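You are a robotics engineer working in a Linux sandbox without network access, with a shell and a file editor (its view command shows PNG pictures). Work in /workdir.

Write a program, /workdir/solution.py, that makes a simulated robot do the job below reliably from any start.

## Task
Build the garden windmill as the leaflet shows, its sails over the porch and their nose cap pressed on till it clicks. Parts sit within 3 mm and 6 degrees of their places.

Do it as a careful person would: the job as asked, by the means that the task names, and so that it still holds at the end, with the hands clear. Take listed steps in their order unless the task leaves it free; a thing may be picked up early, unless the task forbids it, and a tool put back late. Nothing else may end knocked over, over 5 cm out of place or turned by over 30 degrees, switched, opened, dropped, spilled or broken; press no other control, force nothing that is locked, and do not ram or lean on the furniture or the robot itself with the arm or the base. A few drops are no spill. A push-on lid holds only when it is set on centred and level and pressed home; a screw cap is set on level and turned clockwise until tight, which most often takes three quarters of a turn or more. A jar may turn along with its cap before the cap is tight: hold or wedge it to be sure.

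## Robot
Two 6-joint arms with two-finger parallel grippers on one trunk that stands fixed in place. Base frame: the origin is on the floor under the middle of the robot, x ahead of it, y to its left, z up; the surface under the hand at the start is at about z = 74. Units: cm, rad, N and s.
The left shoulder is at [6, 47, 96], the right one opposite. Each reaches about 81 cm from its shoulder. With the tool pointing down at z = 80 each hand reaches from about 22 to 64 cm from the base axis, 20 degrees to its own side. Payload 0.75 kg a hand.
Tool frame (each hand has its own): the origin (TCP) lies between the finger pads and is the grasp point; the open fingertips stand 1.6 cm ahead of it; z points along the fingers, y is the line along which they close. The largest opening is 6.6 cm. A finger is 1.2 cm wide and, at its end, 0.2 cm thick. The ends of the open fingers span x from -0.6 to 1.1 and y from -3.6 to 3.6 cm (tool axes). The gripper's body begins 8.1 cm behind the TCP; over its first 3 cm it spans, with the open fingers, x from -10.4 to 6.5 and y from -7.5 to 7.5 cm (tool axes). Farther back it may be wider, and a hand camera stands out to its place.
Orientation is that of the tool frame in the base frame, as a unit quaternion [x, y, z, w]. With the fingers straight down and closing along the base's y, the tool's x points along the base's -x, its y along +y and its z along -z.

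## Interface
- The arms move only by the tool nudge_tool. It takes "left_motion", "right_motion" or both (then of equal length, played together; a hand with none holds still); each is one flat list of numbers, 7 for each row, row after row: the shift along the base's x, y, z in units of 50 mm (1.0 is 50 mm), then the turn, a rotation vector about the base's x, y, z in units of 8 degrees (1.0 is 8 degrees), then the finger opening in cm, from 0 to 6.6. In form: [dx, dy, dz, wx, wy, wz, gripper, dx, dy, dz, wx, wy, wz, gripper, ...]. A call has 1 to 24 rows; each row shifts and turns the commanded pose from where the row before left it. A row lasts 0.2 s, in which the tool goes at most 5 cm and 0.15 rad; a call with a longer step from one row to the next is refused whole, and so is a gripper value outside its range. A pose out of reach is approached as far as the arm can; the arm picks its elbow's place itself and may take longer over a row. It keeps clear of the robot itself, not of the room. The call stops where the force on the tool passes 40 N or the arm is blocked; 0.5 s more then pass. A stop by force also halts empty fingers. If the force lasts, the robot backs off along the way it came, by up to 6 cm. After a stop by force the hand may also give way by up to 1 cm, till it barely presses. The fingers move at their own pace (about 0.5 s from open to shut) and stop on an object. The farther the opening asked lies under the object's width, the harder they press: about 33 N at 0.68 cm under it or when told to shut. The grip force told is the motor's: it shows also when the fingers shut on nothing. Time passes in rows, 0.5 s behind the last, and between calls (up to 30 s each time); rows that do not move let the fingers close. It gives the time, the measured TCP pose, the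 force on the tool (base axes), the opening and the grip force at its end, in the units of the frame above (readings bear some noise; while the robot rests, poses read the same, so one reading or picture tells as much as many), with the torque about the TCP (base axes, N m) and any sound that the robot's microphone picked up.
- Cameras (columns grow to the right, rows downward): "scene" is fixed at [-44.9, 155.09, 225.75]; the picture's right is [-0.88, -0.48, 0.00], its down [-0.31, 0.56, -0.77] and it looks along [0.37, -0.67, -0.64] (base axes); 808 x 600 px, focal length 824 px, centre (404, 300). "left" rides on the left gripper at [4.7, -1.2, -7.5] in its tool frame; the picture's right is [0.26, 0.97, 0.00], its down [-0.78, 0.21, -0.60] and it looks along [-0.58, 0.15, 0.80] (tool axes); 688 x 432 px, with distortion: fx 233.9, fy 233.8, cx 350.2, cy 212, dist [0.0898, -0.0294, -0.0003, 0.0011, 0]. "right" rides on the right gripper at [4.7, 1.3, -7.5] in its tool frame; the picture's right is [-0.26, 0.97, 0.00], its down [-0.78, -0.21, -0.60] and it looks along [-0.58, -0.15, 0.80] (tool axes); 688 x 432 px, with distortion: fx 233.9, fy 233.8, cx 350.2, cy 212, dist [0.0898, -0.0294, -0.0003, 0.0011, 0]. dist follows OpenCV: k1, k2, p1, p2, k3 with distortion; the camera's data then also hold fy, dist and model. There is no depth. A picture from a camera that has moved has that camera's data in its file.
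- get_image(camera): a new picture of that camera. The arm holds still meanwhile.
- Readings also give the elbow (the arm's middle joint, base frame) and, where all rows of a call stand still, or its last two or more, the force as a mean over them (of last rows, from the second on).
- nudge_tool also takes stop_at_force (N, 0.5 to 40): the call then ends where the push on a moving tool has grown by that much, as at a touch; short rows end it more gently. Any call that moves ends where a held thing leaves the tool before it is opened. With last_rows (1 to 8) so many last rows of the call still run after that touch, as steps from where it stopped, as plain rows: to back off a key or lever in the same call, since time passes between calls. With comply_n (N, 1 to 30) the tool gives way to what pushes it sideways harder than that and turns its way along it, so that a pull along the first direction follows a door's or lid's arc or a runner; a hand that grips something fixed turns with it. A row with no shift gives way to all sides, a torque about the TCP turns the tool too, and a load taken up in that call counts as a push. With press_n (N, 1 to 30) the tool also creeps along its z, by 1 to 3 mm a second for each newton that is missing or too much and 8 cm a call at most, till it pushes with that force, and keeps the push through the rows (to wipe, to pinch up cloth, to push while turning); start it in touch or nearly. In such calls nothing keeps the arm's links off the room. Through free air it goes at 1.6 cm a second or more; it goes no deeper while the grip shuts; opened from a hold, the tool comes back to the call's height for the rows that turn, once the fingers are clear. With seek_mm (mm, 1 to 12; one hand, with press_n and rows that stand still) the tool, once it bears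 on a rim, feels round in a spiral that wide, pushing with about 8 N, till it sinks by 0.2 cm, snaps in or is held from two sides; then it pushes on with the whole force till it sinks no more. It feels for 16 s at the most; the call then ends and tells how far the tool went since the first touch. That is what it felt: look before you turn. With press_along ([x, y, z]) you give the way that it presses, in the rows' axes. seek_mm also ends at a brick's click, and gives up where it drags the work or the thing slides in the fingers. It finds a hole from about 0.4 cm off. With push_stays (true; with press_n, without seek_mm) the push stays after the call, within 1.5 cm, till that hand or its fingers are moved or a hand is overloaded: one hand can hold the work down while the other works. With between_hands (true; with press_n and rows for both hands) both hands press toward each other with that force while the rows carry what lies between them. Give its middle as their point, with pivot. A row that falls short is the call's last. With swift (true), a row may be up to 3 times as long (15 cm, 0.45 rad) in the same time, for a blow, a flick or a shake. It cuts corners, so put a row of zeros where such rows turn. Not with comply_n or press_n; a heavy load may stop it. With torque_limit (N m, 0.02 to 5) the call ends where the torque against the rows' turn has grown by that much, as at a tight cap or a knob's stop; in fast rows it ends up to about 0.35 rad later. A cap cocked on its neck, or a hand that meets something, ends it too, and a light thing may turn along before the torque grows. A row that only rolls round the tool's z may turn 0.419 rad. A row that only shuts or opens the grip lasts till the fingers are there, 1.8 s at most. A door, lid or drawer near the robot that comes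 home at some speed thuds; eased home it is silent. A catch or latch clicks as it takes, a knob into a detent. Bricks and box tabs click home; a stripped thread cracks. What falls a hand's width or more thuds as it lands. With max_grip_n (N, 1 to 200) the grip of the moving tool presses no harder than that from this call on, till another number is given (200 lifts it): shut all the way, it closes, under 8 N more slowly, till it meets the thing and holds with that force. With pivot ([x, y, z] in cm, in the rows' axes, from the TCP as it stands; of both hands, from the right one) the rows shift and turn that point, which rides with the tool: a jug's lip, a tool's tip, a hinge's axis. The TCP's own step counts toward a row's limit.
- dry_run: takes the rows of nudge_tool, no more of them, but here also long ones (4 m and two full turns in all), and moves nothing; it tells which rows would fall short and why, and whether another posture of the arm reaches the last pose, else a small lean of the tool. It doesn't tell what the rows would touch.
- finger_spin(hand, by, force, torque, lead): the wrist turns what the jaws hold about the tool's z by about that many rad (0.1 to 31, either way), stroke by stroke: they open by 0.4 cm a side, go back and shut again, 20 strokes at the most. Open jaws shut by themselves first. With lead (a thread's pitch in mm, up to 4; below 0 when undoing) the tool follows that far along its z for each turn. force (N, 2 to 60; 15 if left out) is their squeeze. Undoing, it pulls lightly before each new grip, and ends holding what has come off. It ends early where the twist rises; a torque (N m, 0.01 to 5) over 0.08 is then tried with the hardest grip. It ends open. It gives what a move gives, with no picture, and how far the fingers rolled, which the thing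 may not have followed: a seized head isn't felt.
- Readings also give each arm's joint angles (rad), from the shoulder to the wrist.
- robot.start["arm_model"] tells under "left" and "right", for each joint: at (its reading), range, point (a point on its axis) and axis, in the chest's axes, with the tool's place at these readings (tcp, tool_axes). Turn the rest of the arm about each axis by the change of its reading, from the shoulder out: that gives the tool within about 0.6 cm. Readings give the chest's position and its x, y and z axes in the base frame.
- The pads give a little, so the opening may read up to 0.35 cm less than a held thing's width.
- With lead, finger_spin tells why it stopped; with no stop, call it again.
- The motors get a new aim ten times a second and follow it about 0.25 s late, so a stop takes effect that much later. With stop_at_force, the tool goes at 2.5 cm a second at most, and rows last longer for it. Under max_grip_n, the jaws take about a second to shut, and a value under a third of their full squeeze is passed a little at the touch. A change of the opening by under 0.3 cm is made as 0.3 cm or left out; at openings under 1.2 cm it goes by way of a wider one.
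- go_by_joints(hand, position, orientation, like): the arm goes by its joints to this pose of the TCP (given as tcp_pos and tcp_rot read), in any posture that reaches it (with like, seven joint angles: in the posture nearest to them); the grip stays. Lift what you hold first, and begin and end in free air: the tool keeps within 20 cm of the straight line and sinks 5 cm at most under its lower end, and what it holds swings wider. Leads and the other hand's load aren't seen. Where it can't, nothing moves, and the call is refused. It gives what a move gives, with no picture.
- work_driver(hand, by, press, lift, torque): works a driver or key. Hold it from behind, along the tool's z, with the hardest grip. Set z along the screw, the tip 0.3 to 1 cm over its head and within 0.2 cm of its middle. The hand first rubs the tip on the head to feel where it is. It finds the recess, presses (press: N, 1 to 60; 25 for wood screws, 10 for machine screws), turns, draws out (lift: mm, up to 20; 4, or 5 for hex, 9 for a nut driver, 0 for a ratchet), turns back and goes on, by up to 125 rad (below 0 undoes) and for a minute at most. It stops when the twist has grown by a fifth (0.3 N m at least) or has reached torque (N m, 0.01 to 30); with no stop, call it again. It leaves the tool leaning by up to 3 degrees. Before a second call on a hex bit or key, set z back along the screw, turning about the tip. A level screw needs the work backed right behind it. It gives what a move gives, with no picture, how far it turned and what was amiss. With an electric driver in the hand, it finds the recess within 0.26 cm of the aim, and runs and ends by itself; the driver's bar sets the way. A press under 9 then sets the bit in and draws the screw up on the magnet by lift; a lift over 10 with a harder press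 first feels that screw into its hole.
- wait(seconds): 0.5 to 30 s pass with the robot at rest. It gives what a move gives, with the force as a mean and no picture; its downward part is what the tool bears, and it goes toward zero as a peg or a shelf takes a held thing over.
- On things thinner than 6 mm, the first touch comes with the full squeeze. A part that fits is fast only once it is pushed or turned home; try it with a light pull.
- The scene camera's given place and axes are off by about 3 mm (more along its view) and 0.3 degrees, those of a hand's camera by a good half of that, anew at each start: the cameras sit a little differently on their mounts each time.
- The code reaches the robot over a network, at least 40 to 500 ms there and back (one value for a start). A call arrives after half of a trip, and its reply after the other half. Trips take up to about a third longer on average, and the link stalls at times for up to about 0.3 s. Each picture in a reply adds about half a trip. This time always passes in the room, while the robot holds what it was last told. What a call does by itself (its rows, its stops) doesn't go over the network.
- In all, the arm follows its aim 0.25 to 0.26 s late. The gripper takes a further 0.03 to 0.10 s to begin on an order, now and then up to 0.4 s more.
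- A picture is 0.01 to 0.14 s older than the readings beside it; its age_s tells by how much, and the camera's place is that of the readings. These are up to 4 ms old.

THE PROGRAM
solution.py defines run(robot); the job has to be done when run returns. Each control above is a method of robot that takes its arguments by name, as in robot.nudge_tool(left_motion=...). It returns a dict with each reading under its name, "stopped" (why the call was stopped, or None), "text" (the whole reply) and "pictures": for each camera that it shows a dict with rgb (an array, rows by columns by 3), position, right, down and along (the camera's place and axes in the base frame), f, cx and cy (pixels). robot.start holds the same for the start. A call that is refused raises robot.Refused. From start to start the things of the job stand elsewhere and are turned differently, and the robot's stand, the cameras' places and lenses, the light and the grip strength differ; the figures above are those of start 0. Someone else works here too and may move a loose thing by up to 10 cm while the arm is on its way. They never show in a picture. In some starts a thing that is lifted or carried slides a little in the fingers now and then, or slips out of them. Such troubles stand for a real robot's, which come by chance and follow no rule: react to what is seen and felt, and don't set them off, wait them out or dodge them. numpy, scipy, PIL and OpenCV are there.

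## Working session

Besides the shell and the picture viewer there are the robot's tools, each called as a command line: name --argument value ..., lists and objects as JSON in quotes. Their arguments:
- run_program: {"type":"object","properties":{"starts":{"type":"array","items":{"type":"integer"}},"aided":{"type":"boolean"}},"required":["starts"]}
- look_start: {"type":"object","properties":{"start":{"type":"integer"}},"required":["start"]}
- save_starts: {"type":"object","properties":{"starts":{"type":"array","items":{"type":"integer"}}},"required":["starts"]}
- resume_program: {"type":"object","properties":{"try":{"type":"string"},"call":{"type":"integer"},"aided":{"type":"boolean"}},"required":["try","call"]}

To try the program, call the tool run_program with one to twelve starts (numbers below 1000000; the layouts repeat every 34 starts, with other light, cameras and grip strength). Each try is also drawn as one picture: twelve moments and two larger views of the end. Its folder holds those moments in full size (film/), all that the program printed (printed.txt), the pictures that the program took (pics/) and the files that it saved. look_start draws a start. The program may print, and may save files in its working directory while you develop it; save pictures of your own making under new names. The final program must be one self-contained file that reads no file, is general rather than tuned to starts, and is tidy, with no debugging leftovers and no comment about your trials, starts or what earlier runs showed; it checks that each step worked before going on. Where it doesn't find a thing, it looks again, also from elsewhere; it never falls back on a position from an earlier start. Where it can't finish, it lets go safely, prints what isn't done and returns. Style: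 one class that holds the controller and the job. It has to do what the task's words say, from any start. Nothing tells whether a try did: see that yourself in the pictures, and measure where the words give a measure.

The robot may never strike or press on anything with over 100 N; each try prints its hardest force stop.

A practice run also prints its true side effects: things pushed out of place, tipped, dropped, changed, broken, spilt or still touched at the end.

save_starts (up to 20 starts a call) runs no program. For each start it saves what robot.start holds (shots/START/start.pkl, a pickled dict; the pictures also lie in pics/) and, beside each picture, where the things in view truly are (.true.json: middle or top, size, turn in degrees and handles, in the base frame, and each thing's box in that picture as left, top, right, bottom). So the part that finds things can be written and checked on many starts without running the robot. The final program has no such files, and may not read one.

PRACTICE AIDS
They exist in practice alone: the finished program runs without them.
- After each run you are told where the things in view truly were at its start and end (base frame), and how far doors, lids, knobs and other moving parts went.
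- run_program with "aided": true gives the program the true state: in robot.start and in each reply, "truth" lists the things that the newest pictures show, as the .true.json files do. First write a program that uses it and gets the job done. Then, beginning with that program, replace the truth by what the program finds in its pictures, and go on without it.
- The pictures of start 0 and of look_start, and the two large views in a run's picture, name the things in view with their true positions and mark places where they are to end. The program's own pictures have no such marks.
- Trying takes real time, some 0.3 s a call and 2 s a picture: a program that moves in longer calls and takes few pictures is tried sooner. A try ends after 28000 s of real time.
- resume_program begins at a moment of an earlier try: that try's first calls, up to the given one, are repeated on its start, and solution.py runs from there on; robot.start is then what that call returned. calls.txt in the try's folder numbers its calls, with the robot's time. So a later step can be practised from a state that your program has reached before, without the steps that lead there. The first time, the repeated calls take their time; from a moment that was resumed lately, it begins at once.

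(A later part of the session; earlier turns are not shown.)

```bash
cd /workdir && sed -n 1,420p src/h_job.py
```

```text
    # ------------------------------------------------------------ finding parts

    def survey(self):
        """Pictures of the whole table from both hands; after the first time, from other places."""
        views, again = [], bool(self.parts or self.failures)
        for x, y, heading, pitch in OUTLOOKS + self.random.uniform((-5, 0, -25, -8), (0, 4, 25, 0)) * again:
            for hand, side in zip(HANDS, (1, -1)):
                tools = upright(x, side * y, np.array([106, 115]), side * heading * DEG) @ spin(Y, np.pi - pitch * DEG)
                postures = solve_joints(inv(SHOULDERS[hand]) @ tools)
                room = self.clearance(hand, postures, hand_balls(WIDEST), self.obstacles())
                usable = (joint_room(postures) > 0) & (room > 2)
                if usable.any():
                    self.travel(hand, postures[usable.argmax()])
                    views.append(self.snap(hand))
        return views

    def take_stock(self):
        """Finds the table and every thing on it, with a closer look at those that are in doubt."""
        views = self.survey()
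        self.anchor_cameras(views)
        for name in SEARCH_ORDER:
            found = self.discover(views, name, self.on_table)
            if name != "leaflet" and (not found or found.merit < SURE):
                self.unsure.append(name)
        self.learn_from(views, [name for name in self.parts if name != "leaflet"])
        for name in self.parts.keys() & LOOKALIKES:
            self.face_right_way(views, name)
        self.unsure = [name for name in self.unsure if name not in self.parts or not self.search_near(name)]

    def search_near(self, name):
        """Looks for a part afresh round the place where it should be; one that was aloft may lie on other things."""
        x, y, z = place_of(self.pose_of(name))
        views = [self.snap(hand) for hand in self.go_around(np.array([x, y, max(z - 5, TABLE)]))]

        def near(points):
            return self.on_table(points) & (length(points[..., :2] - (x, y)) < 25)

        return self.discover(views, name, near, self.aloft(name))

    def nearer_hand(self, point):
        """The hand nearer to a point, after the other one has made room."""
        hand = HANDS[int(point[Y] < 0)]
        self.park(OTHER[hand])
        return hand

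    def go_around(self, point, axis=UP, distance=28):
        """Yields a hand whose camera looks at a place nearly along an axis, each time from another side."""
        hand = self.nearer_hand(point)
        postures = self.viewpoints(hand, point, distance)
        cameras = self.camera(hand, postures)
        sights = unit(place_of(cameras) - point)
        merits = np.abs(sights @ axis) * (sights[:, Z] > 0.4)
        for _ in range(min(3, len(postures))):
            best = merits.argmax()
            self.travel(hand, postures[best])
            yield hand
            turned, aside = length(cameras[:, :3, X] - cameras[best, :3, X]), length(sights - sights[best])
            merits = np.min([merits, 0.6 * turned, 0.5 + 0.7 * aside], axis=0)

    def make_out_front(self, name):
        """Looks at the ends of a nearly symmetric part till it is clear which way it faces."""
        pose, views = self.pose_of(name), []
        for hand in self.go_around(apply(pose, [MODELS[name].middle])[0], pose[:3, Y], 15 + MODELS[name].radius):
            view = self.look(hand, **self.upset_of(name))
            if name in view.found:
                views.append(view)
                self.face_right_way(views, name)
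                if not self.reversible[name]:
                    return
        self.reversible[name] = False
        if not views:
            self.unsure.append(name)

    def review(self, name):
        """Looks at a part from several sides; gives whether it is still there, and notes if it has left its seat."""
        point, eyes, score = apply(self.pose_of(name), [MODELS[name].middle])[0], [], 0
        hand, loose = self.nearer_hand(point), name in FITTINGS + ["deck"] and self.mounted(name)
        while len(eyes) < 3 and abs(score) < 2 and (posture := self.vantage(hand, point, [name], eyes)) is not None:
            self.travel(hand, posture)
            view = self.look(hand, **self.upset_of(name), **({name: (JOLT, np.eye(4))} if loose else {}))
            eyes.append(place_of(view.pose))
            score += 1 if name in view.found else -1
        self.trace("review", name, score)
        if loose and score > 0 and not self.sits(name, SEATS[name]):
            self.parts[name].seat = None
        self.reviewed = name if score > 0 else None
        return score > 0

    def find(self, name):
        """Looks for a part where it should be, then round that place, then all over the table."""
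        if name in self.parts:
            dropped = self.aloft(name) and not self.parts[name].on
            if not dropped and self.review(name):
                return
            base = self.chain(name)[-1]
            name = base if base != name and not self.review(base) else name
            self.unsure += [other for other in self.pile(name)[1:] if not self.parts[other].seat]
            if self.search_near(name):
                return
        if not self.discover(self.survey(), name, self.on_table):
            raise RuntimeError(f"the {name} is nowhere to be seen")

    # ------------------------------------------------------------ handling parts

    def holds(self, hand):
        """Whether the jaws still have their part where they took it, and not by a thinner end."""
        arm = self.arms[hand]
        return arm.load and arm.width > 0.9 * arm.gauge - 0.05

    def check_load(self, hand, **upsets):
        """Sees how the part lies in the fingers now, also through the other hand's camera if that stands by.

        Gives the parts that were seen well. A hand's own camera sees a flat part edge on, which tells little.
        """
        arm, seen = self.arms[hand], set()
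        if not self.holds(hand):
            raise RuntimeError(f"the {arm.load} has left the hand")
        self.loosen(arm.load, (0.01, 0.003, 0.01, 0.003 / arm.grip.width, 0.005, 0.001), inv(self.hold(hand)) @ PAD)
        for eye in (OTHER[hand], hand):
            if eye == hand and arm.grip.width < 0.6:
                seen |= set(self.look(eye, **upsets).found) - {arm.load}
            elif not self.arms[eye].parked:
                seen |= set(self.look(eye, **upsets, **{arm.load: (SLIP, inv(self.hold(hand)) @ PAD)}).found)
        return seen

    def base_tips(self, hand, seat):
        """Looks at the held part and its seat; gives whether the base has tipped, or may have."""
        hinged = {} if seat.hinge is None else {seat.on: (TIP, seat.hinge)}
        seen = self.check_load(hand, **hinged)
        return any(base not in seen or length(self.off_seat(base, SEATS[base])[3:5]) > 0.04 for base in hinged)

    def reach_for(self, name, hand, grip):
        """Brings the open jaws round a part, looking at it on the way."""
        arm, upsets, lag = self.arms[hand], self.upset_of(name), np.zeros(3)
        self.travel(hand, self.posture(hand, drawn_back(self.pose_of(name) @ grip.pose, UP, STAND_OFF)))
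        for base, (spread, axes) in upsets.items():
            self.loosen(base, np.multiply(spread, 0.1), axes)
        if not {self.reviewed, *self.look(hand, **upsets).found} & set(self.chain(name)):
            raise RuntimeError(f"the {name} is not where it was")
        arm.grip, self.reviewed = grip, None
        self.set_jaws(hand, grip.opening)
        self.glide(hand, drawn_back(self.pose_of(name) @ grip.pose, UP, 1.0))
        for allowed in (0.3, 0.5):
            due = self.pose_of(name) @ grip.pose
            self.edge_to(hand, self.posture(hand, shifted(due, np.clip(0.6 * lag, -0.4, 0.4))))
            lag = place_of((due - self.tool(hand)) @ PAD)
            self.look(hand)
            self.trace("at grip", untwist(inv(self.pose_of(name) @ grip.pose @ PAD) @ self.tool(hand) @ PAD))
            if length(place_of((self.pose_of(name) @ grip.pose - self.tool(hand)) @ PAD)) < allowed:
                return
        raise RuntimeError(f"the jaws did not get round the {name}")

    def relax(self, hand):
        """Takes the strain off an arm where it stands."""
        self.arms[hand].push[:] = 0
        self.set_aim(hand, self.aims(hand, self.arms[hand].joints, 0))

    def shut(self, name, hand):
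        """Shuts the jaws and checks by their opening that they have met the part."""
        arm = self.arms[hand]
        self.set_jaws(hand, 0)
        if not -0.35 < arm.width - arm.grip.width < 0.2 + 3 * abs(arm.grip.skew):
            raise RuntimeError(f"the jaws missed the {name}")
        arm.gauge = min(arm.width, arm.grip.width)

    def take(self, name, hand, grip):
        """Grips a part, which the jaws centre and square up between them."""
        arm, part = self.arms[hand], self.parts[name]
        self.reach_for(name, hand, grip)
        arm.origin, arm.tries = spot_at(part.pose), 3
        if part.seat:
            arm.origin = changed(part.seat, pose=inv(self.pose_of(part.on)) @ part.pose)
        self.shut(name, hand)
        base = part.on
        self.pass_to(name, hand)
        if base in FIXTURES + SAILS:
            self.loosen(base, (0.1, 0.1, 0.005, 0.001, 0.001, 0.015))
        if grip.skew:
            part.pose = part.pose @ spin(Z, grip.skew - np.copysign(cocking(grip, arm.width), grip.skew))
            self.loosen(name, JOLT)
            return self.check_load(hand)
        pad = grip.pose @ PAD
        self.loosen(name, (0.03, 0.2, 0.03, 0.05, 0.01, 0.05), pad)
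        motion = np.zeros((6, len(self.doubt)))
        motion[:, self.slots[name]] = adjoint(inv(pad))
        motion[:, self.slots[hand, "mount"]] = adjoint(inv(part.pose @ pad))
        self.pin(motion, untwist(inv(PAD) @ self.hold(hand) @ pad), (9, 0.04, 9, 0.005 + 0.03 / grip.width, 9, 0.008))

    def over_seat(self, hand, seat, offset):
        """The tool's pose that holds its part so far off a seat, in the axes of its entry."""
        return shifted(self.seat_pose(seat), self.entry(seat)[:3, :3] @ offset) @ inv(self.hold(hand))

    def watch(self, hand, seat):
        """Brings the other hand's camera to a new place from which it sees the held part meet its seat."""
        name, eye = self.arms[hand].load, OTHER[hand]
        posture = self.vantage(eye, place_of(self.entry(seat)), [name, seat.on or name],
                               [] if self.arms[eye].parked else [place_of(self.camera(eye))],
                               place_of(self.seat_pose(seat) - self.pose_of(name)))
        if posture is not None:
            self.travel(eye, posture)
            seen = self.check_load(hand)
            if seat.on and not seen & set(self.pile(self.chain(seat.on)[-1])):
                self.unsure.append(seat.on)
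                raise RuntimeError(f"the {seat.on} is not where it was")

    def hover(self, hand, seat, spot, trim):
        """Holds the part still at a spot off the seat, and learns by how much the aim has to be trimmed for that.

        Gives whether the base has stayed at rest.
        """
        name = self.arms[hand].load
        for _ in range(4):
            if spot[Z] > seat.rim:
                self.poise(hand, self.over_seat(hand, seat, spot + trim), 0.5 * self.entry(seat)[:3, Z])
            else:
                self.edge_to(hand, self.posture(hand, self.over_seat(hand, seat, spot + trim)))
            trim -= 0.5 * np.clip(self.off_seat(name, seat)[:3] - spot, -0.3, 0.3) * (spot[Z] > seat.rim)
            if self.base_tips(hand, seat):
                self.trace("tips", self.off_seat(name, seat))
                return False
            off = self.off_seat(name, seat)
            self.trace("hover", spot, off, trim)
            if (np.abs(off - np.r_[spot, 0, 0, 0]) < np.add(seat.play, (0.03, 0.03, 0.13, 0.02, 0.02, 0.01))).all():
                break
        return True

    def lower(self, hand, seat, spot, trim):
        """Feels toward the seat in short steps, which press only lightly, till the part stops or its base gives way."""
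        name, start, stalls, gives = self.arms[hand].load, self.entry(seat), 0, False
        off = self.off_seat(name, seat)
        while stalls < 2 and off[Z] > seat.short + 0.04 and not gives:
            aside = spot[:2] + np.clip(off[:2] - spot[:2], -0.25, 0.25) * (off[Z] < min(seat.rim, 1.2) - 0.25)
            depth = max(off[Z] - (0.25 if seat.yields else 0.35), seat.short - 0.1) - 0.15 * stalls
            self.edge_to(hand, self.posture(hand, self.over_seat(hand, seat, np.r_[aside, depth] + trim)))
            if seat.yields and self.off_seat(name, seat)[Z] < seat.rim - 0.1:
                self.allow_lean(seat)
                gives = self.base_tips(hand, seat) or place_of(inv(start) @ self.entry(seat))[Z] < -0.25
            before, off = off, self.off_seat(name, seat)
            stalls = stalls + 1 if before[Z] - off[Z] < 0.1 else 0
            self.trace("lower", off, place_of(inv(start) @ self.entry(seat)))
        if not seat.yields:
            self.check_load(hand)

    def hold_serves(self, hand, seat):
        """Whether the hand can take its part into a seat as it lies in the fingers now."""
        arm = self.arms[hand]
        posture = self.joints_for(hand, self.over_seat(hand, seat, np.zeros(3))[None])
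        room = self.clearance(hand, posture, hand_balls(arm.width), self.obstacles([arm.load]), True)
        return joint_room(posture) > -0.08 and room > -0.3

    def insert(self, hand, seat):
        """Offers the held part to its seat, each time where the opening most likely is, till it is in."""
        name, trim = self.arms[hand].load, np.zeros(3)
        height = min(self.off_seat(name, seat)[Z] + 0.3, seat.rim + 0.25)
        guesses = self.random.normal(size=(500, 2)) * self.random.choice([0.05, 0.1, 0.16], (500, 1))
        guesses[0] = 0
        weights = np.ones(len(guesses))
        for attempt in range(14):
            if seat.on and attempt in (2, 6, 10):
                if height > seat.rim:
                    self.glide(hand, self.over_seat(hand, seat, np.r_[0.25 * seat.start[:2], seat.rim + 1]))
                self.watch(hand, seat)
            if seat is not self.arms[hand].origin and not self.hold_serves(hand, seat):
                raise RuntimeError(f"the {name} has slid too far in the fingers")
            chances = fits_in(guesses[:, None] - guesses, 0.03) @ weights
            spot = np.r_[guesses[chances.argmax() if attempt > 2 else 0], height]
            clear = self.hover(hand, seat, spot, trim)
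            if clear:
                self.lower(hand, seat, spot, trim)
            off = self.off_seat(name, seat)
            if off[Z] < seat.enough:
                return
            weights *= 1 - 0.8 * fits_in(guesses - off[:2], 0.02)
            height = min(off[Z] + 0.4, seat.rim + (0.25 if clear else 1))
            self.settle()
            self.edge_to(hand, self.posture(hand, self.over_seat(hand, seat, np.r_[off[:2], height] + trim)), True)
        self.mistrust_arms()
        self.unsure.append(seat.on or name)
        raise RuntimeError(f"the {name} does not go in")

    def squeeze(self, hand, give):
        """Pushes the hands together along the shaft, ever harder, till the nose clicks or they have gone `give`."""
        other, along = OTHER[hand], -self.entry(SEATS["nose"])[:3, Z]
        homes, trims = {side: self.tool(side) for side in HANDS}, dict.fromkeys(HANDS, 0)
        force, felt, rise = 0.0, 0.0, 2.0
        for turn in range(60):
            gone = {side: place_of(self.tool(side) - homes[side]) for side in HANDS}
            sunk = (gone[hand] - gone[other]) @ along
            self.trace("press", force, sunk, gone[hand] @ self.pose_of("roof")[:3, :3], gone[other] @ self.pose_of("roof")[:3, :3], felt)
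            if self.snapped or turn > 35 or felt > 34 or sunk > give:
                rise = -6.0
            if rise < 0 and force == 0:
                break
            steady = max(length(gone[other]), length(gone[hand] - sunk * along)) < 0.3
            force, aims = max(0.0, force + rise * (steady or rise < 0)), {}
            for side, sign in ((hand, 1), (other, -1)):
                self.arms[side].push[:3] = sign * force * along
                due = self.posture(side, shifted(homes[side], along * sunk * (sign > 0)))
                miss = due - self.arms[side].joints
                trims[side] += 0.5 * (miss - np.clip(miss, -0.002, 0.002))
                aims[side] = [self.aims(side, due, 0) + trims[side]]
            reply = self.drive(**aims)
            felt = max(length(reply[f"{side}_wrist_force"]) for side in HANDS)

    def point_at_nose(self, hand):
        """Leaves the nose on its pin and brings the shut fingertips up to its dome."""
        arm, seat = self.arms[hand], SEATS["nose"]
        grip, out = arm.grip, self.entry(seat)[:3, Z]
        self.let_go(hand, out)
        self.seat("nose", changed(seat, pose=seat.pose @ move(z=0.15), play=(0.05, 0.05, 0.1, 0.04, 0.04, 0.02)))
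        self.allow_lean(seat)
        self.look(hand)
        arm.grip = grip
        self.set_jaws(hand, 0)
        tool = self.tool(hand)
        tips = tool @ PAD @ move(np.clip(-3 * out @ tool[:3, X], -0.45, 0.45), 0, 0.3)
        tool = shifted(tool, place_of(self.pose_of("nose") @ move(z=MODELS["nose"].high[Z]) - tips))
        self.glide(hand, shifted(tool, 0.7 * out))
        self.edge_to(hand, self.posture(hand, tool))
        self.trace("dome", untwist(inv(tool) @ self.tool(hand)), self.off_seat("nose", seat))

    def press_home(self, hand):
        """Presses the nose on till it clicks, while the other hand holds the cap against it.

        If it slides in the jaws before it clicks, the fingertips push it the rest of the way.
        """
        other, plan = OTHER[hand], self.backing(self.pose_of("roof"), self.obstacles())[HANDS.index(hand)]
        if not plan:
            raise RuntimeError("no hand can hold the cap")
        self.reach_for("roof", other, plan.grip)
        self.shut("roof", other)
        self.squeeze(hand, 0.5)
        if not self.snapped:
            self.point_at_nose(hand)
            self.squeeze(hand, 1.0)
        self.let_go(other, UP)

    def let_go(self, hand, out):
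        """Opens the jaws and draws them back, as nearly by this direction as the arm's reach allows."""
        arm = self.arms[hand]
        if arm.load:
            self.pass_to(arm.load, None)
        self.relax(hand)
        self.set_jaws(hand, arm.grip.opening)
        arm.grip, tool = None, self.tool(hand)
        self.back_off(hand, [drawn_back(tool, way, share * STAND_OFF) for share in (1, 0.5) for way in (out, UP)])
        self.open_wide(hand)

    def confirm(self, hand, name, seat):
        """Sees whether a part that has been let go sits in its seat."""
        self.settle()
        spread = np.add(seat.play, (0.07, 0.07, 0.12, 0.02, 0.02, 0.02))
        self.enter(name, self.seat_pose(seat), spread, seat.on, seat.lead)
        seen = [other for eye in (hand, OTHER[hand]) if not self.arms[eye].parked
                for other in self.look(eye, **{name: (JOLT, seat.lead)} if eye == hand else {}).found]
        self.trace("left", name, name in seen, self.off_seat(name, seat))
        if seat.hinge is not None and seat.on not in seen:
            self.unsure.insert(0, seat.on)
        if not (name in seen and self.sits(name, seat) or self.review(name) and self.sits(name, seat)):
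            raise RuntimeError(f"the {name} does not sit right")
        self.parts[name].seat = seat if seat.on else None

    def sits(self, name, seat):
        """Whether a part lies in its seat. A railing must not lean in its slot; the sails share the shaft's play."""
        off, slack = self.off_seat(name, seat), 2 if name in SAILS else 1
        if seat is SEATS["nose"]:
            return self.snapped
        if seat.hinge is not None and abs(off[Y] - off[3] * MODELS[name].high[Z]) > 0.18:
            return False
        turn = off[3:5] if name == "finial" else off[3:]
        return not seat.on or length(off[:3] * (0.5, 0.5, 1)) < 0.25 * slack and length(turn) < 5 * DEG * slack

    def deliver(self, hand, seat):
        """Takes the held part into a seat and leaves it there."""
        name = self.arms[hand].load
        if not self.entered(name, seat):
            out = self.entry(SEATS[name])[:3, Z] if self.entered(name, SEATS[name]) else UP
            self.back_off(hand, [shifted(self.tool(hand), share * LIFT * out) for share in (1, 0.5)], 0.7)
            self.park(OTHER[hand])
            self.check_load(hand)
            self.trace("held", self.arms[hand].width, untwist(inv(PAD) @ self.hold(hand) @ self.arms[hand].grip.pose @ PAD))
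            self.travel(hand, self.posture(hand, self.over_seat(hand, seat, seat.start)), 2.5)
            if not {name, seat.on or name} <= self.check_load(hand) or seat.on == "shaft":
                self.watch(hand, seat)
            self.glide(hand, self.over_seat(hand, seat, np.r_[0.25 * seat.start[:2], seat.rim + 1]))
        self.insert(hand, seat)
        self.arms[hand].tries = 0
        if seat is SEATS["nose"] and not self.snapped:
            self.press_home(hand)
        self.let_go(hand, self.entry(seat)[:3, Z])
        self.confirm(hand, name, seat)

    def carry(self, name, stations):
        """Takes a part on the first leg of a way through these stations; gives whether there is such a way."""
        for skew in np.array([0] if stations[0].seats[0].on else [0, 12, -12, 22, -22, 32, -32]) * DEG:
            plan = self.choose(self.source(name, skew), *stations)
            if plan:
                grip, seat = plan.grip, stations[0].seats[plan.end]
                self.trace("plan", name, "to", seat.on, "skew", skew, plan.hand, plan.cost, grip.width, grip.pose[Z, X])
                if skew:
                    grip = Bag(pose=spin(Z, skew) @ grip.pose, width=grip.width, skew=skew, opening=WIDEST)
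                self.park(OTHER[plan.hand])
                if not self.entered(name, seat):
                    self.relabel(name, MODELS[name].likes[plan.start])
                self.unsure.append(name)
                self.take(name, plan.hand, grip)
                self.deliver(plan.hand, seat)
                self.unsure.remove(name)
                return True
        return False

    def set_aside(self, name, way):
        """Takes a part, and first what lies on it, off the foot's way; best to where it is within easy reach later."""
        for top in self.pile(name)[::-1]:
            goal, spots = self.prospect(top, way[-1], 0.5), self.free_spots(top, way)
            spots.obstacles += goal.mill
            if not (self.carry(top, [spots, goal]) or self.carry(top, [spots, spots, goal])
                    or self.carry(top, [self.free_spots(top, way)])):
                raise RuntimeError(f"no hand can take the {top} away")
```

```bash
cd /workdir && sed -n 420,600p src/h_job.py
```

```text
                raise RuntimeError(f"no hand can take the {top} away")

    def advance(self, name):
        """Takes a part to its seat or, where no grip allows that, to a place from which one does."""
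        for top in self.pile(name)[1:]:
            if not self.parts[top].seat:
                self.set_aside(top, [self.pose_of("foot")])
        if name == "nose":  # it pushes the sails home before it
            self.settle()
        goal = self.goal(name, [SEATS[name]])
        for side, plan in enumerate(self.backing(self.pose_of("roof"), self.obstacles()) if name == "nose" else ()):
            goal.table[side] += plan.cost if plan else np.inf
        if not any(self.carry(name, [self.free_spots(name) for _ in range(relays)] + [goal]) for relays in range(3)):
            self.unsure += [SEATS[name].on, name]
            raise RuntimeError(f"no hand can take the {name} to its place")
        if not self.steps_left():
            self.shaken = STEPS
        elif name in RAILINGS and all(map(self.mounted, RAILINGS)):  # one may have jumped when the deck rocked
            self.shaken = self.shaken or RAILINGS

    def slide_foot(self, there):
        """Drags the foot by its peg toward a stance, as far as one grip allows. It is too heavy to lift."""
        way = drag_way(stance_of(self.pose_of("foot")), there)
        station = self.station("foot", standing(way))
        while True:
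            counts = np.isfinite(station.table).cumprod(1).sum(1)
            costs = np.where(np.isfinite(station.table), station.table, 0).max(1) - counts
            side, number = divmod(costs.argmin(), costs.shape[1])
            if counts[side, number] < 2:
                raise RuntimeError("no hand can slide the foot")
            if all(self.has_room(station, side, k, number) for k in range(counts[side, number])):
                break
        hand, grip = HANDS[side], station.thing.grips[number]
        self.park(OTHER[hand])
        self.unsure.append("foot")
        self.reach_for("foot", hand, grip)
        self.shut("foot", hand)
        self.trace("slide", way[0], there, counts[side, number], hand, grip.pose[Z, X])
        for step, tool in zip(np.diff(way, axis=0), station.tools[1:counts[side, number], number]):
            self.arms[hand].push[[0, 1, 5]] = DRAG * unit(step * SCRAPE) * SCRAPE
            held = inv(self.tool(hand)) @ self.pose_of("foot")
            self.glide(hand, tool, 1.2)
            self.relax(hand)
            self.enter("foot", standing(stance_of(self.tool(hand) @ held)), np.multiply(NUDGE, 0.4))
            if "foot" not in self.look(hand, **self.upset_of("foot")).found:
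                raise RuntimeError("the foot has not followed the hand")
            slip = untwist(inv(self.pose_of("foot") @ grip.pose @ PAD) @ self.tool(hand) @ PAD)
            self.trace("slid", step, step[:2] @ tool[:2, :2], stance_of(self.pose_of("foot")), slip, self.arms[hand].width)
            if length(slip * (1, 1, 1, 3, 3, 3)) > 0.65:
                break
        self.let_go(hand, UP)
        self.unsure.remove("foot")

    def true_up(self):
        """Moves the cap back over the foot's middle, from where the pushing has left it in the play of the joints."""
        plans = self.backing(self.pose_of("roof"), self.obstacles())
        plan = min(filter(None, plans), key=lambda plan: plan.cost, default=None)
        if not plan:
            return
        hand, eye = plan.hand, OTHER[plan.hand]
        self.park(eye)
        self.reach_for("roof", hand, plan.grip)
        self.shut("roof", hand)
        posture = self.vantage(eye, place_of(self.pose_of("small")), ["foot", "floor", "red"])
        if posture is not None:
            self.travel(eye, posture)
        for _ in range(4):
            self.settle()
            seen = {name for side in HANDS for name in self.look(side).found}
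            foot = self.pose_of("foot")
            cap, hub = inv(foot) @ self.pose_of("floor"), place_of(inv(self.pose_of("floor")) @ self.pose_of("red"))
            lean = upright(*place_of(cap)[:2], 0, yaw_of(cap) + np.clip(-hub[X] / hub[Y], -0.7 * DEG, 0.7 * DEG))
            self.trace("lean", place_of(cap), hub, yaw_of(cap) / DEG)
            if length(apply(lean, [0 * hub, hub]) - [0 * hub, hub]).max() < 0.1 or not seen & {"floor", *SAILS}:
                break
            self.edge_to(hand, self.posture(hand, foot @ inv(foot @ lean) @ self.tool(hand)), True)
        self.let_go(hand, UP)

    def place_foot(self):
        """Slides the foot to where the hands can reach all seats, after clearing its way."""
        for slack in (1.2, 1.2, 0.6, 0.3):
            site = self.site()
            self.trace("site", stance_of(self.pose_of("foot")), site.legs, site.blockers, site.cost)
            if not site.legs:
                break
            for name in sorted(site.blockers, key=lambda name: len(self.pile(name))):
                self.set_aside(name, site.way[::3])
            for leg in np.repeat(site.legs, 10, axis=0):
                if length(stance_change(stance_of(self.pose_of("foot")), leg) * SCRAPE) > slack:
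                    self.slide_foot(leg)
        self.sited = True

    # ------------------------------------------------------------ the whole job

    def free_hands(self):
        """Puts back what the hands hold and takes them away from whatever they touch."""
        for hand, arm in sorted(self.arms.items(), key=lambda item: bool(item[1].load)):
            if self.holds(hand) and arm.tries:
                arm.tries -= 1
                self.deliver(hand, arm.origin)
            elif arm.grip:
                self.let_go(hand, -self.tool(hand)[:3, Z])

    def inspect(self, names):
        """Looks these parts of the mill over from both sides, and marks each for a closer look that isn't seen well."""
        names, fits, self.shaken = [name for name in names if self.mounted(name) and name != "shaft"], [], []
        for hand in HANDS:
            self.park(OTHER[hand])
            posture = self.vantage(hand, place_of(self.seat_pose(SEATS["deck"])), set(names) & set(FITTINGS))
            if posture is not None:
                self.travel(hand, posture)
                fits += [(name, fit) for name, fit in self.look(hand).fits.items() if fit]
        seen = {name for name, fit in fits if fit.found}
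        seen -= {name for name, fit in fits if name in RAILINGS and len(fit.weights) > 50 and fit.quality < 0.33}
        self.trace("unseen", [name for name in names if name not in seen])
        self.unsure += [name for name in names if name not in seen]

    def steps_left(self):
        """What is still to be mounted, in the leaflet's order; the railings farthest from the rack come first."""
        left = [name for name in STEPS if not self.mounted(name)]
        if left and left[0] in RAILINGS:
            rack = place_of(self.pose_of("rack"))
            left.sort(key=lambda name: -length(place_of(self.seat_pose(SEATS[name])) - rack) if name in RAILINGS else 0)
        return left

    def build(self):
        """Works through the steps; after trouble it frees the hands, finds the parts again and goes on."""
        step = "survey"
        while self.failures.count(step) < PATIENCE:
            try:
                self.free_hands()
                if self.table is None:
                    self.take_stock()
                elif self.unsure:
                    self.find(self.unsure[0])
                    self.unsure.pop(0)
                elif any(self.reversible.values()):
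                    self.make_out_front(max(self.reversible, key=self.reversible.get))
                elif not self.sited:
                    step = "foot"
                    self.place_foot()
                elif self.shaken:
                    self.inspect(self.shaken)
                elif self.snapped and not self.mounted("nose"):
                    self.seat("nose", SEATS["nose"])
                elif self.snapped and not self.trued:
                    self.trued = True
                    self.true_up()
                elif self.steps_left():
                    step = self.steps_left()[0]
                    self.advance(step)
                else:
                    break
            except Exception as trouble:
                print(f"Trouble with the {step}: {trouble}.")
                self.failures.append(step)
        self.leave()

    def leave(self):
        """Lets go, takes the hands clear and tells how far the job has got."""
        for _ in range(6):
            try:
                self.free_hands()
                for hand in HANDS:
                    self.park(hand)
                break
            except Exception as trouble:
                print(f"Trouble in taking the hands clear: {trouble}.")
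        left = [name for name in STEPS if not self.mounted(name) or name in self.unsure]
        print(f"Not done: {', '.join(left)}." if left else "The windmill is built and its nose cap has clicked.")


def run(robot):
    Windmill(robot).build()
```

```bash
cd /workdir && cat src/b_models.py
```

```text
# ---------------------------------------------------------------- solid models

PAINTS = dict(
    table=(217, 177, 113), green=(96, 130, 93), brick=(235, 140, 100), slab=(188, 180, 152),
    white=(295, 290, 262), pale=(278, 236, 150), thatch=(194, 160, 98), tar=(100, 92, 78),
    red=(250, 95, 70), cream=(255, 243, 197), yellow=(295, 238, 90), rack=(146, 111, 68),
    block=(195, 148, 92), iron=(80, 72, 62), plank=(228, 183, 107), door=(96, 130, 93), hole=(45, 40, 32),
    frame=(252, 248, 214), paper=(330, 330, 310))
SIDE_LIGHT = np.array([0.52, 0.46, 0.39])  # the light on an upright face, as a share of that on a level one
PAD = move(0.4, 0, 1.25)  # where the fingers touch what they hold, in the tool's axes
WIDEST = 6.6
BY_X, BY_Y = (90, 270), (0, 180)
LEANS = (0, 10, -10, 20, -20, 30, -30, 40, -40, 50, -50, 60, -60)


def box(x0, x1, y0, y1, z0, z1):
    return np.array([(x, y, z) for x in (x0, x1) for y in (y0, y1) for z in (z0, z1)], float)


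def post(width, depth, z0, z1):
    return box(-width / 2, width / 2, -depth / 2, depth / 2, z0, z1)


def stub(width, depth, z0, z1):
    """A post with a bevelled top."""
    return np.vstack([post(width, depth, z0, z1 - 0.22), post(width - 0.3, depth - 0.3, z0, z1)[1::2]])


def lathe(sides, *rings):
    """Corners of a solid with a regular section; each ring is a width across flats and a height."""
    angles = (np.arange(sides) + 0.5) * 2 * np.pi / sides
    scale = 0.5 / np.cos(np.pi / sides)
    return np.array([(w * scale * np.cos(a), w * scale * np.sin(a), z) for w, z in rings for a in angles])


def prism(outline, y0, y1):
    return np.array([(x, y, z) for y in (y0, y1) for x, z in outline], float)


def around(times, shapes):
    return [(apply(spin(Z, k * 2 * np.pi / times), corners), paint)
            for k in range(times) for corners, paint in shapes]


def mirrored(shapes):
    return [(corners * (side, 1, 1), paint) for side in (1, -1) for corners, paint in shapes]


def solid_set(shapes, spacing):
    """Face planes and points along the edges of a union of convex, painted solids; faces in narrow gaps are darker."""
    planes, middles, points, tangents = [], [], [], []
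    for corners, _ in shapes:
        faces = ConvexHull(corners).equations
        faces = faces[np.unique(faces.round(4) + 0.0, axis=0, return_index=True)[1]]
        on_face = (np.abs(corners @ faces[:, :3].T + faces[:, 3]) < 1e-3).astype(int)
        planes.append(faces)
        middles += list(on_face.T @ corners / on_face.sum(0)[:, None])
        for a, b in corners[np.argwhere(np.triu(on_face @ on_face.T, 1) >= 2)]:
            count = max(1, round(length(b - a) / spacing))
            points += [a + (b - a) * (k + 0.5) / count for k in range(count)]
            tangents += [unit(b - a)] * count
    counts = [len(faces) for faces in planes]
    corners = np.vstack([corners for corners, _ in shapes])
    solids = Bag(shapes=shapes, planes=np.vstack(planes), first=np.cumsum([0] + counts[:-1]),
                 owner=np.repeat(np.arange(len(shapes)), counts), corners=corners,
                 low=corners.min(0), high=corners.max(0),
                 paints=np.repeat([PAINTS[paint] for _, paint in shapes], counts, axis=0).astype(float))
    near, far = (distance_to(solids, middles + away * solids.planes[:, :3]) for away in (0.1, 0.45))
    solids.paints[(near > 0) & (far < 0)] *= 0.45
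    outside = distance_to(solids, np.array(points)) > -1e-3
    solids.points, solids.tangents = np.array(points)[outside], np.array(tangents)[outside]
    return solids


def distance_to(solids, points):
    """A lower bound of each point's distance from the solids; below zero inside."""
    heights = points @ solids.planes[:, :3].T + solids.planes[:, 3]
    return np.maximum.reduceat(heights, solids.first, axis=1).min(1)


def model(shapes, key, turns=1, bulk=None, grips=()):
    """A thing: its looks, the paint that gives it away, its symmetry, its bulk and where to hold it."""
    thing = solid_set(shapes, 0.16)
    thing.key, thing.turns, thing.grips, thing.templates = key, turns, grips, {}
    thing.likes = spin(Z, np.arange(turns) * 2 * np.pi / turns)
    thing.bulk = solid_set([(corners, key) for corners in bulk] if bulk else shapes, 1.2)
    thing.radius, thing.middle = length(thing.corners[:, :2]).max(), (thing.low + thing.high) / 2
    thing.weight = 0.006 * sum(ConvexHull(corners).volume for corners, _ in shapes)
    return thing


def grip(across, width, depth, tilts, at=(0, 0), spare=1.4, cost=0.0):
    """Jaws closing at these headings, fingertips down to this height, the tool leaning by these angles."""
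    grips = []
    for heading in np.multiply(across, DEG):
        for tilt in np.multiply(tilts, DEG):
            pads = upright(*at, depth + 0.3 * np.cos(tilt) + 0.5 * abs(np.sin(tilt)), heading) @ spin(Y, np.pi + tilt)
            grips.append(Bag(pose=pads @ inv(PAD), width=width, skew=0, opening=min(width + spare, WIDEST),
                             cost=cost + (abs(tilt) - abs(tilts[0]) * DEG) ** 2))
    return grips


def cocking(grip, opening):
    """By how much a part must be turned between the jaws to keep them this far open."""
    angles = np.linspace(0, 0.7, 15)
    return np.interp(opening + 0.05, grip.width / np.cos(angles) + np.tan(angles), angles)


def pegged(shapes, height, key, turns, bulk):
    """A part with a square peg on top, by which it is held."""
    peg = stub(3, 3, height, height + 1.41)
    return model(shapes + [(peg, "pale")], key, turns, bulk + [peg], grip(BY_X + BY_Y, 3.0, height + 0.25, LEANS))


def foot_model():
    slab, body = stub(15, 15, 0, 1.42), lathe(8, (9.6, 1.42), (9.6, 5.79))
    frame = mirrored([(box(1.37, 1.69, -6.75, -4.7, 1.42, 1.91), "frame")])
    frame.append((box(-1.69, 1.69, -7.09, -6.75, 1.42, 1.91), "frame"))
    windows = around(4, [(box(-0.7, 0.7, -4.91, -4.7, 2.93, 4.6), "slab")])[1:]
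    return pegged([(slab, "slab"), (body, "brick")] + frame + windows, 5.79, "brick", 1,
                  [slab, body, box(-1.69, 1.69, -7.09, -4.7, 1.42, 1.91)])


def porch_model():
    return model([(post(2.6, 1.8, 0, 3.19), "white"), (prism([(-1.3, 3.19), (1.3, 3.19), (0, 3.92)], -0.9, 0.9), "red"),
                  (box(-0.79, 0.79, -0.95, -0.8, 0.6, 2.91), "door")], "red",
                 grips=grip(BY_X, 2.6, 2.0, LEANS) + grip(BY_Y, 1.85, 2.0, LEANS))


def deck_model():
    slant = np.tan(np.pi / 8)
    walls = [[(side * r * slant, -r, 0) for side in (1, -1) for r in radii] for radii in ((7.08, 7.41), (7.99, 8.3))]
    end = np.array([(2.74, -7.41, 0), (2.74, -7.99, 0)])
    walls.append(np.vstack([end, apply(spin(Z, np.pi / 4), end * (-1, 1, 1)), [(7.99 * slant, -7.99, 0)]]))
    rim = around(8, [(np.vstack([wall + 0.8 * UP, wall + 1.57 * UP]), "green") for wall in walls])
    plinth = lathe(8, (9.2, 0.8), (9.2, 1.8))
    return pegged([(lathe(8, (16.6, 0), (16.6, 0.8)), "plank"), (plinth, "white")] + rim, 1.8, "white", 4,
                  [lathe(8, (16.6, 0), (16.6, 1.57)), plinth])


def railing_model():
    balusters = [(post(0.42, 0.37, 1.1, 2.62) + (0.82 * k, 0, 0), "white") for k in range(-3, 4)]
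    return model([(stub(5.4, 0.5, -1.1, 0) * (1, 1, -1), "white"), (post(5.4, 0.48, 2.62, 3.2), "white")] + balusters,
                 "white", 2, [post(5.4, 0.5, 0, 3.2)],
                 grip(BY_Y, 0.5, 2.1, LEANS[:9]) + grip(BY_X, 5.4, 2.6, LEANS[:9], spare=0.8, cost=1.5))


def storey_model(width, height, window):
    body = lathe(8, (width, 0), (width - 1.2, height - 0.01))
    windows = around(4, [(box(-window / 2, window / 2, 0.25 - width / 2, -2, 1.35, 1.35 + 1.19 * window), "slab")])
    return pegged([(body, "thatch")] + windows, height - 0.01, "pale", 4, [body])


def floor_model():
    base = post(5.8, 7.8, 0, 1.8)
    cheeks = [box(0.5, 1.85, -2.06, 2.94, 1.8, 2.6), box(1.12, 1.85, -2.94, -2.06, 1.8, 2.6),
              box(0.5, 1.85, -3.4, -2.94, 1.8, 2.6)]
    return model([(base, "green"), (box(-1.85, 1.85, 2.94, 3.4, 1.8, 2.6), "pale"),
                  (box(-2.4, 2.4, -3.95, -3.8, 0.33, 1.47), "white")] + mirrored([(cheek, "pale") for cheek in cheeks]),
                 "green", 1, [base, post(3.7, 6.8, 1.8, 2.6)], grip(BY_X, 3.7, 1.98, LEANS))


def shaft_model():
    pieces = [post(0.8, 1.6, 0, 7.6), post(2, 1.6, 5.0, 5.7), stub(0.8, 1.2, 7.6, 8.8), stub(0.6, 0.9, 8.8, 10.0),
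              lathe(12, (0.47, 10.0), (0.47, 10.7), (0.25, 10.88))]
    return model([(piece, "iron") for piece in pieces], "iron", 2,
                 grips=grip(BY_X, 0.8, 6.6, (50, -50, 60, -60, 70, -70) + LEANS[:9]))


def roof_model():
    def arch(radius):
        return [(radius * np.cos(a), 1.2 + radius * np.sin(a)) for a in np.linspace(0, np.pi, 13)]

    body = prism([(-2.91, 0), (2.91, 0)] + arch(2.91), -3.9, 3.9)
    gable = [(prism(arch(2.48), -3.92, -3.8), "white")] + mirrored([(box(0.5, 1.95, -3.92, -3.8, 0, 1.2), "white")])
    holes = [(box(-0.5, 0.5, -3.93, -3.8, 0, 1.68), "hole"),
             (prism([(-0.35, 3), (0.35, 3), (-0.35, 4.08), (0.35, 4.08), (0, 4.12)], -0.45, 0.25), "hole")]
    return model([(body, "tar")] + gable + holes, "tar", 1, [body], grip(BY_X, 5.8, 0.5, LEANS))


def sails_model(cloth, hole_x, hole_y):
    arm = [(box(hole_x / 2, 1.4, -1.4, 1.4, 0, 1.2), "green"),
           (box(-hole_x / 2, hole_x / 2, hole_y / 2, 1.4, 0, 1.2), "green"),
           (box(1.4, 11.6, -0.33, 0.33, 0, 0.6), "green"), (box(3.2, 11.54, -3.39, -0.33, 0.25, 0.4), cloth)]
    arm += [(box(x - 0.105, x + 0.105, -3.35, -0.33, 0, 0.25), "white") for x in np.linspace(3.36, 11.4, 4)]
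    blade = box(3.2, 11.55, -3.4, -0.33, 0, 0.39)
    bulk = [post(2.8, 2.8, 0, 1.2), post(23.2, 0.66, 0, 0.6), blade, blade * (-1, -1, 1)]
    return model(around(2, arm), cloth, 2, bulk, grip(BY_Y, 2.8, 0.25, LEANS) + grip(BY_X, 2.8, 0.72, LEANS, cost=0.4))


def finial_model():
    ball = lathe(12, *[(1.19 * np.cos(a), 3.21 + 0.59 * np.sin(a)) for a in np.arange(-75, 80, 30) * DEG])
    pieces = [lathe(12, (0.3, 0), (0.56, 0.18), (0.56, 1.1)), lathe(12, (1.37, 1.1), (1.37, 2.4), (0.95, 2.6)), ball]
    return model([(piece, "red") for piece in pieces], "red", 24,
                 [lathe(8, (0.56, 0), (0.56, 1.1)), lathe(8, (1.4, 1.1), (1.4, 2.4), (1.1, 3.8))],
                 grip(range(0, 360, 15), 1.4, 1.45, LEANS + (75, -75, 90, -90)))


def nose_model():
    return model([(lathe(20, (1.99, 0), (1.99, 1.33), (1.2, 1.64), (0.3, 1.72)), "yellow")], "yellow", 24,
                 [lathe(8, (2, 0), (2, 1.7))], grip(range(0, 360, 15), 2.0, 0.3, LEANS[:11]))


RAILINGS = [f"railing {k + 1}" for k in range(8)]
RACK_PLACES = [move(x, 3.4 * row - 5.1, 1.0) for row in range(4) for x in (-3.5, 3.5)]
RACK = [(post(14, 12.4, 0, 1.0), "rack")] + [(box(-6.75, 6.75, y + 0.31 * side, y + 0.67 * side, 1.0, 1.7), "rack")
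                                             for y in (-5.1, -1.7, 1.7, 5.1) for side in (1, -1)]
BLOCK = [(post(6, 5, 0, 3.2), "block"), (box(-3, 3, -7.5, -2.5, 0, 2), "block"),
         (box(-0.35, 0.35, -5.85, -5.15, 1.9, 2.01), "hole")]
BOARD = apply(spin(X, -29 * DEG), post(42, 0.02, 0, 30.2))
MODELS = dict(
    foot=foot_model(), porch=porch_model(), deck=deck_model(), **dict.fromkeys(RAILINGS, railing_model()),
    large=storey_model(9.2, 4.4, 1.35), medium=storey_model(8.0, 4.2, 1.17),
    small=storey_model(6.8, 4.0, 1.0), floor=floor_model(), shaft=shaft_model(), roof=roof_model(),
    cream=sails_model("cream", 0.85, 1.27), red=sails_model("red", 0.96, 0.66),
    finial=finial_model(), nose=nose_model(), rack=model(RACK, "rack", 2, [post(14, 12.4, 0, 1.7)]),
    block=model(BLOCK, "block"),
    leaflet=model([(BOARD, "paper")], "paper", 1, [np.vstack([BOARD, BOARD * (1, 1, 0)])]))
# The cap is the roof as it is held behind the finial, to steady the mill.
MODELS["cap"] = Bag(bulk=MODELS["roof"].bulk, grips=grip(BY_X, 5.8, 0.3, LEANS, at=(0, 1.5)))
TOPPLED = dict(finial=[move(-1.9, 0, 0.685) @ spin(Y, np.pi / 2)])


def laden(name, seats):
    """One model for a thing and the parts that sit on it in these seats."""
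    poses, shapes = {name: np.eye(4)}, list(MODELS[name].shapes)
    for other, seat in seats.items():
        poses[other], thing = poses[seat.on] @ seat.pose, MODELS[other]
        solids = thing.bulk if other in RAILINGS else thing
        shapes += [(apply(poses[other], corners), paint) for corners, paint in solids.shapes]
    return model(shapes, thing.key) if seats else MODELS[name]
```

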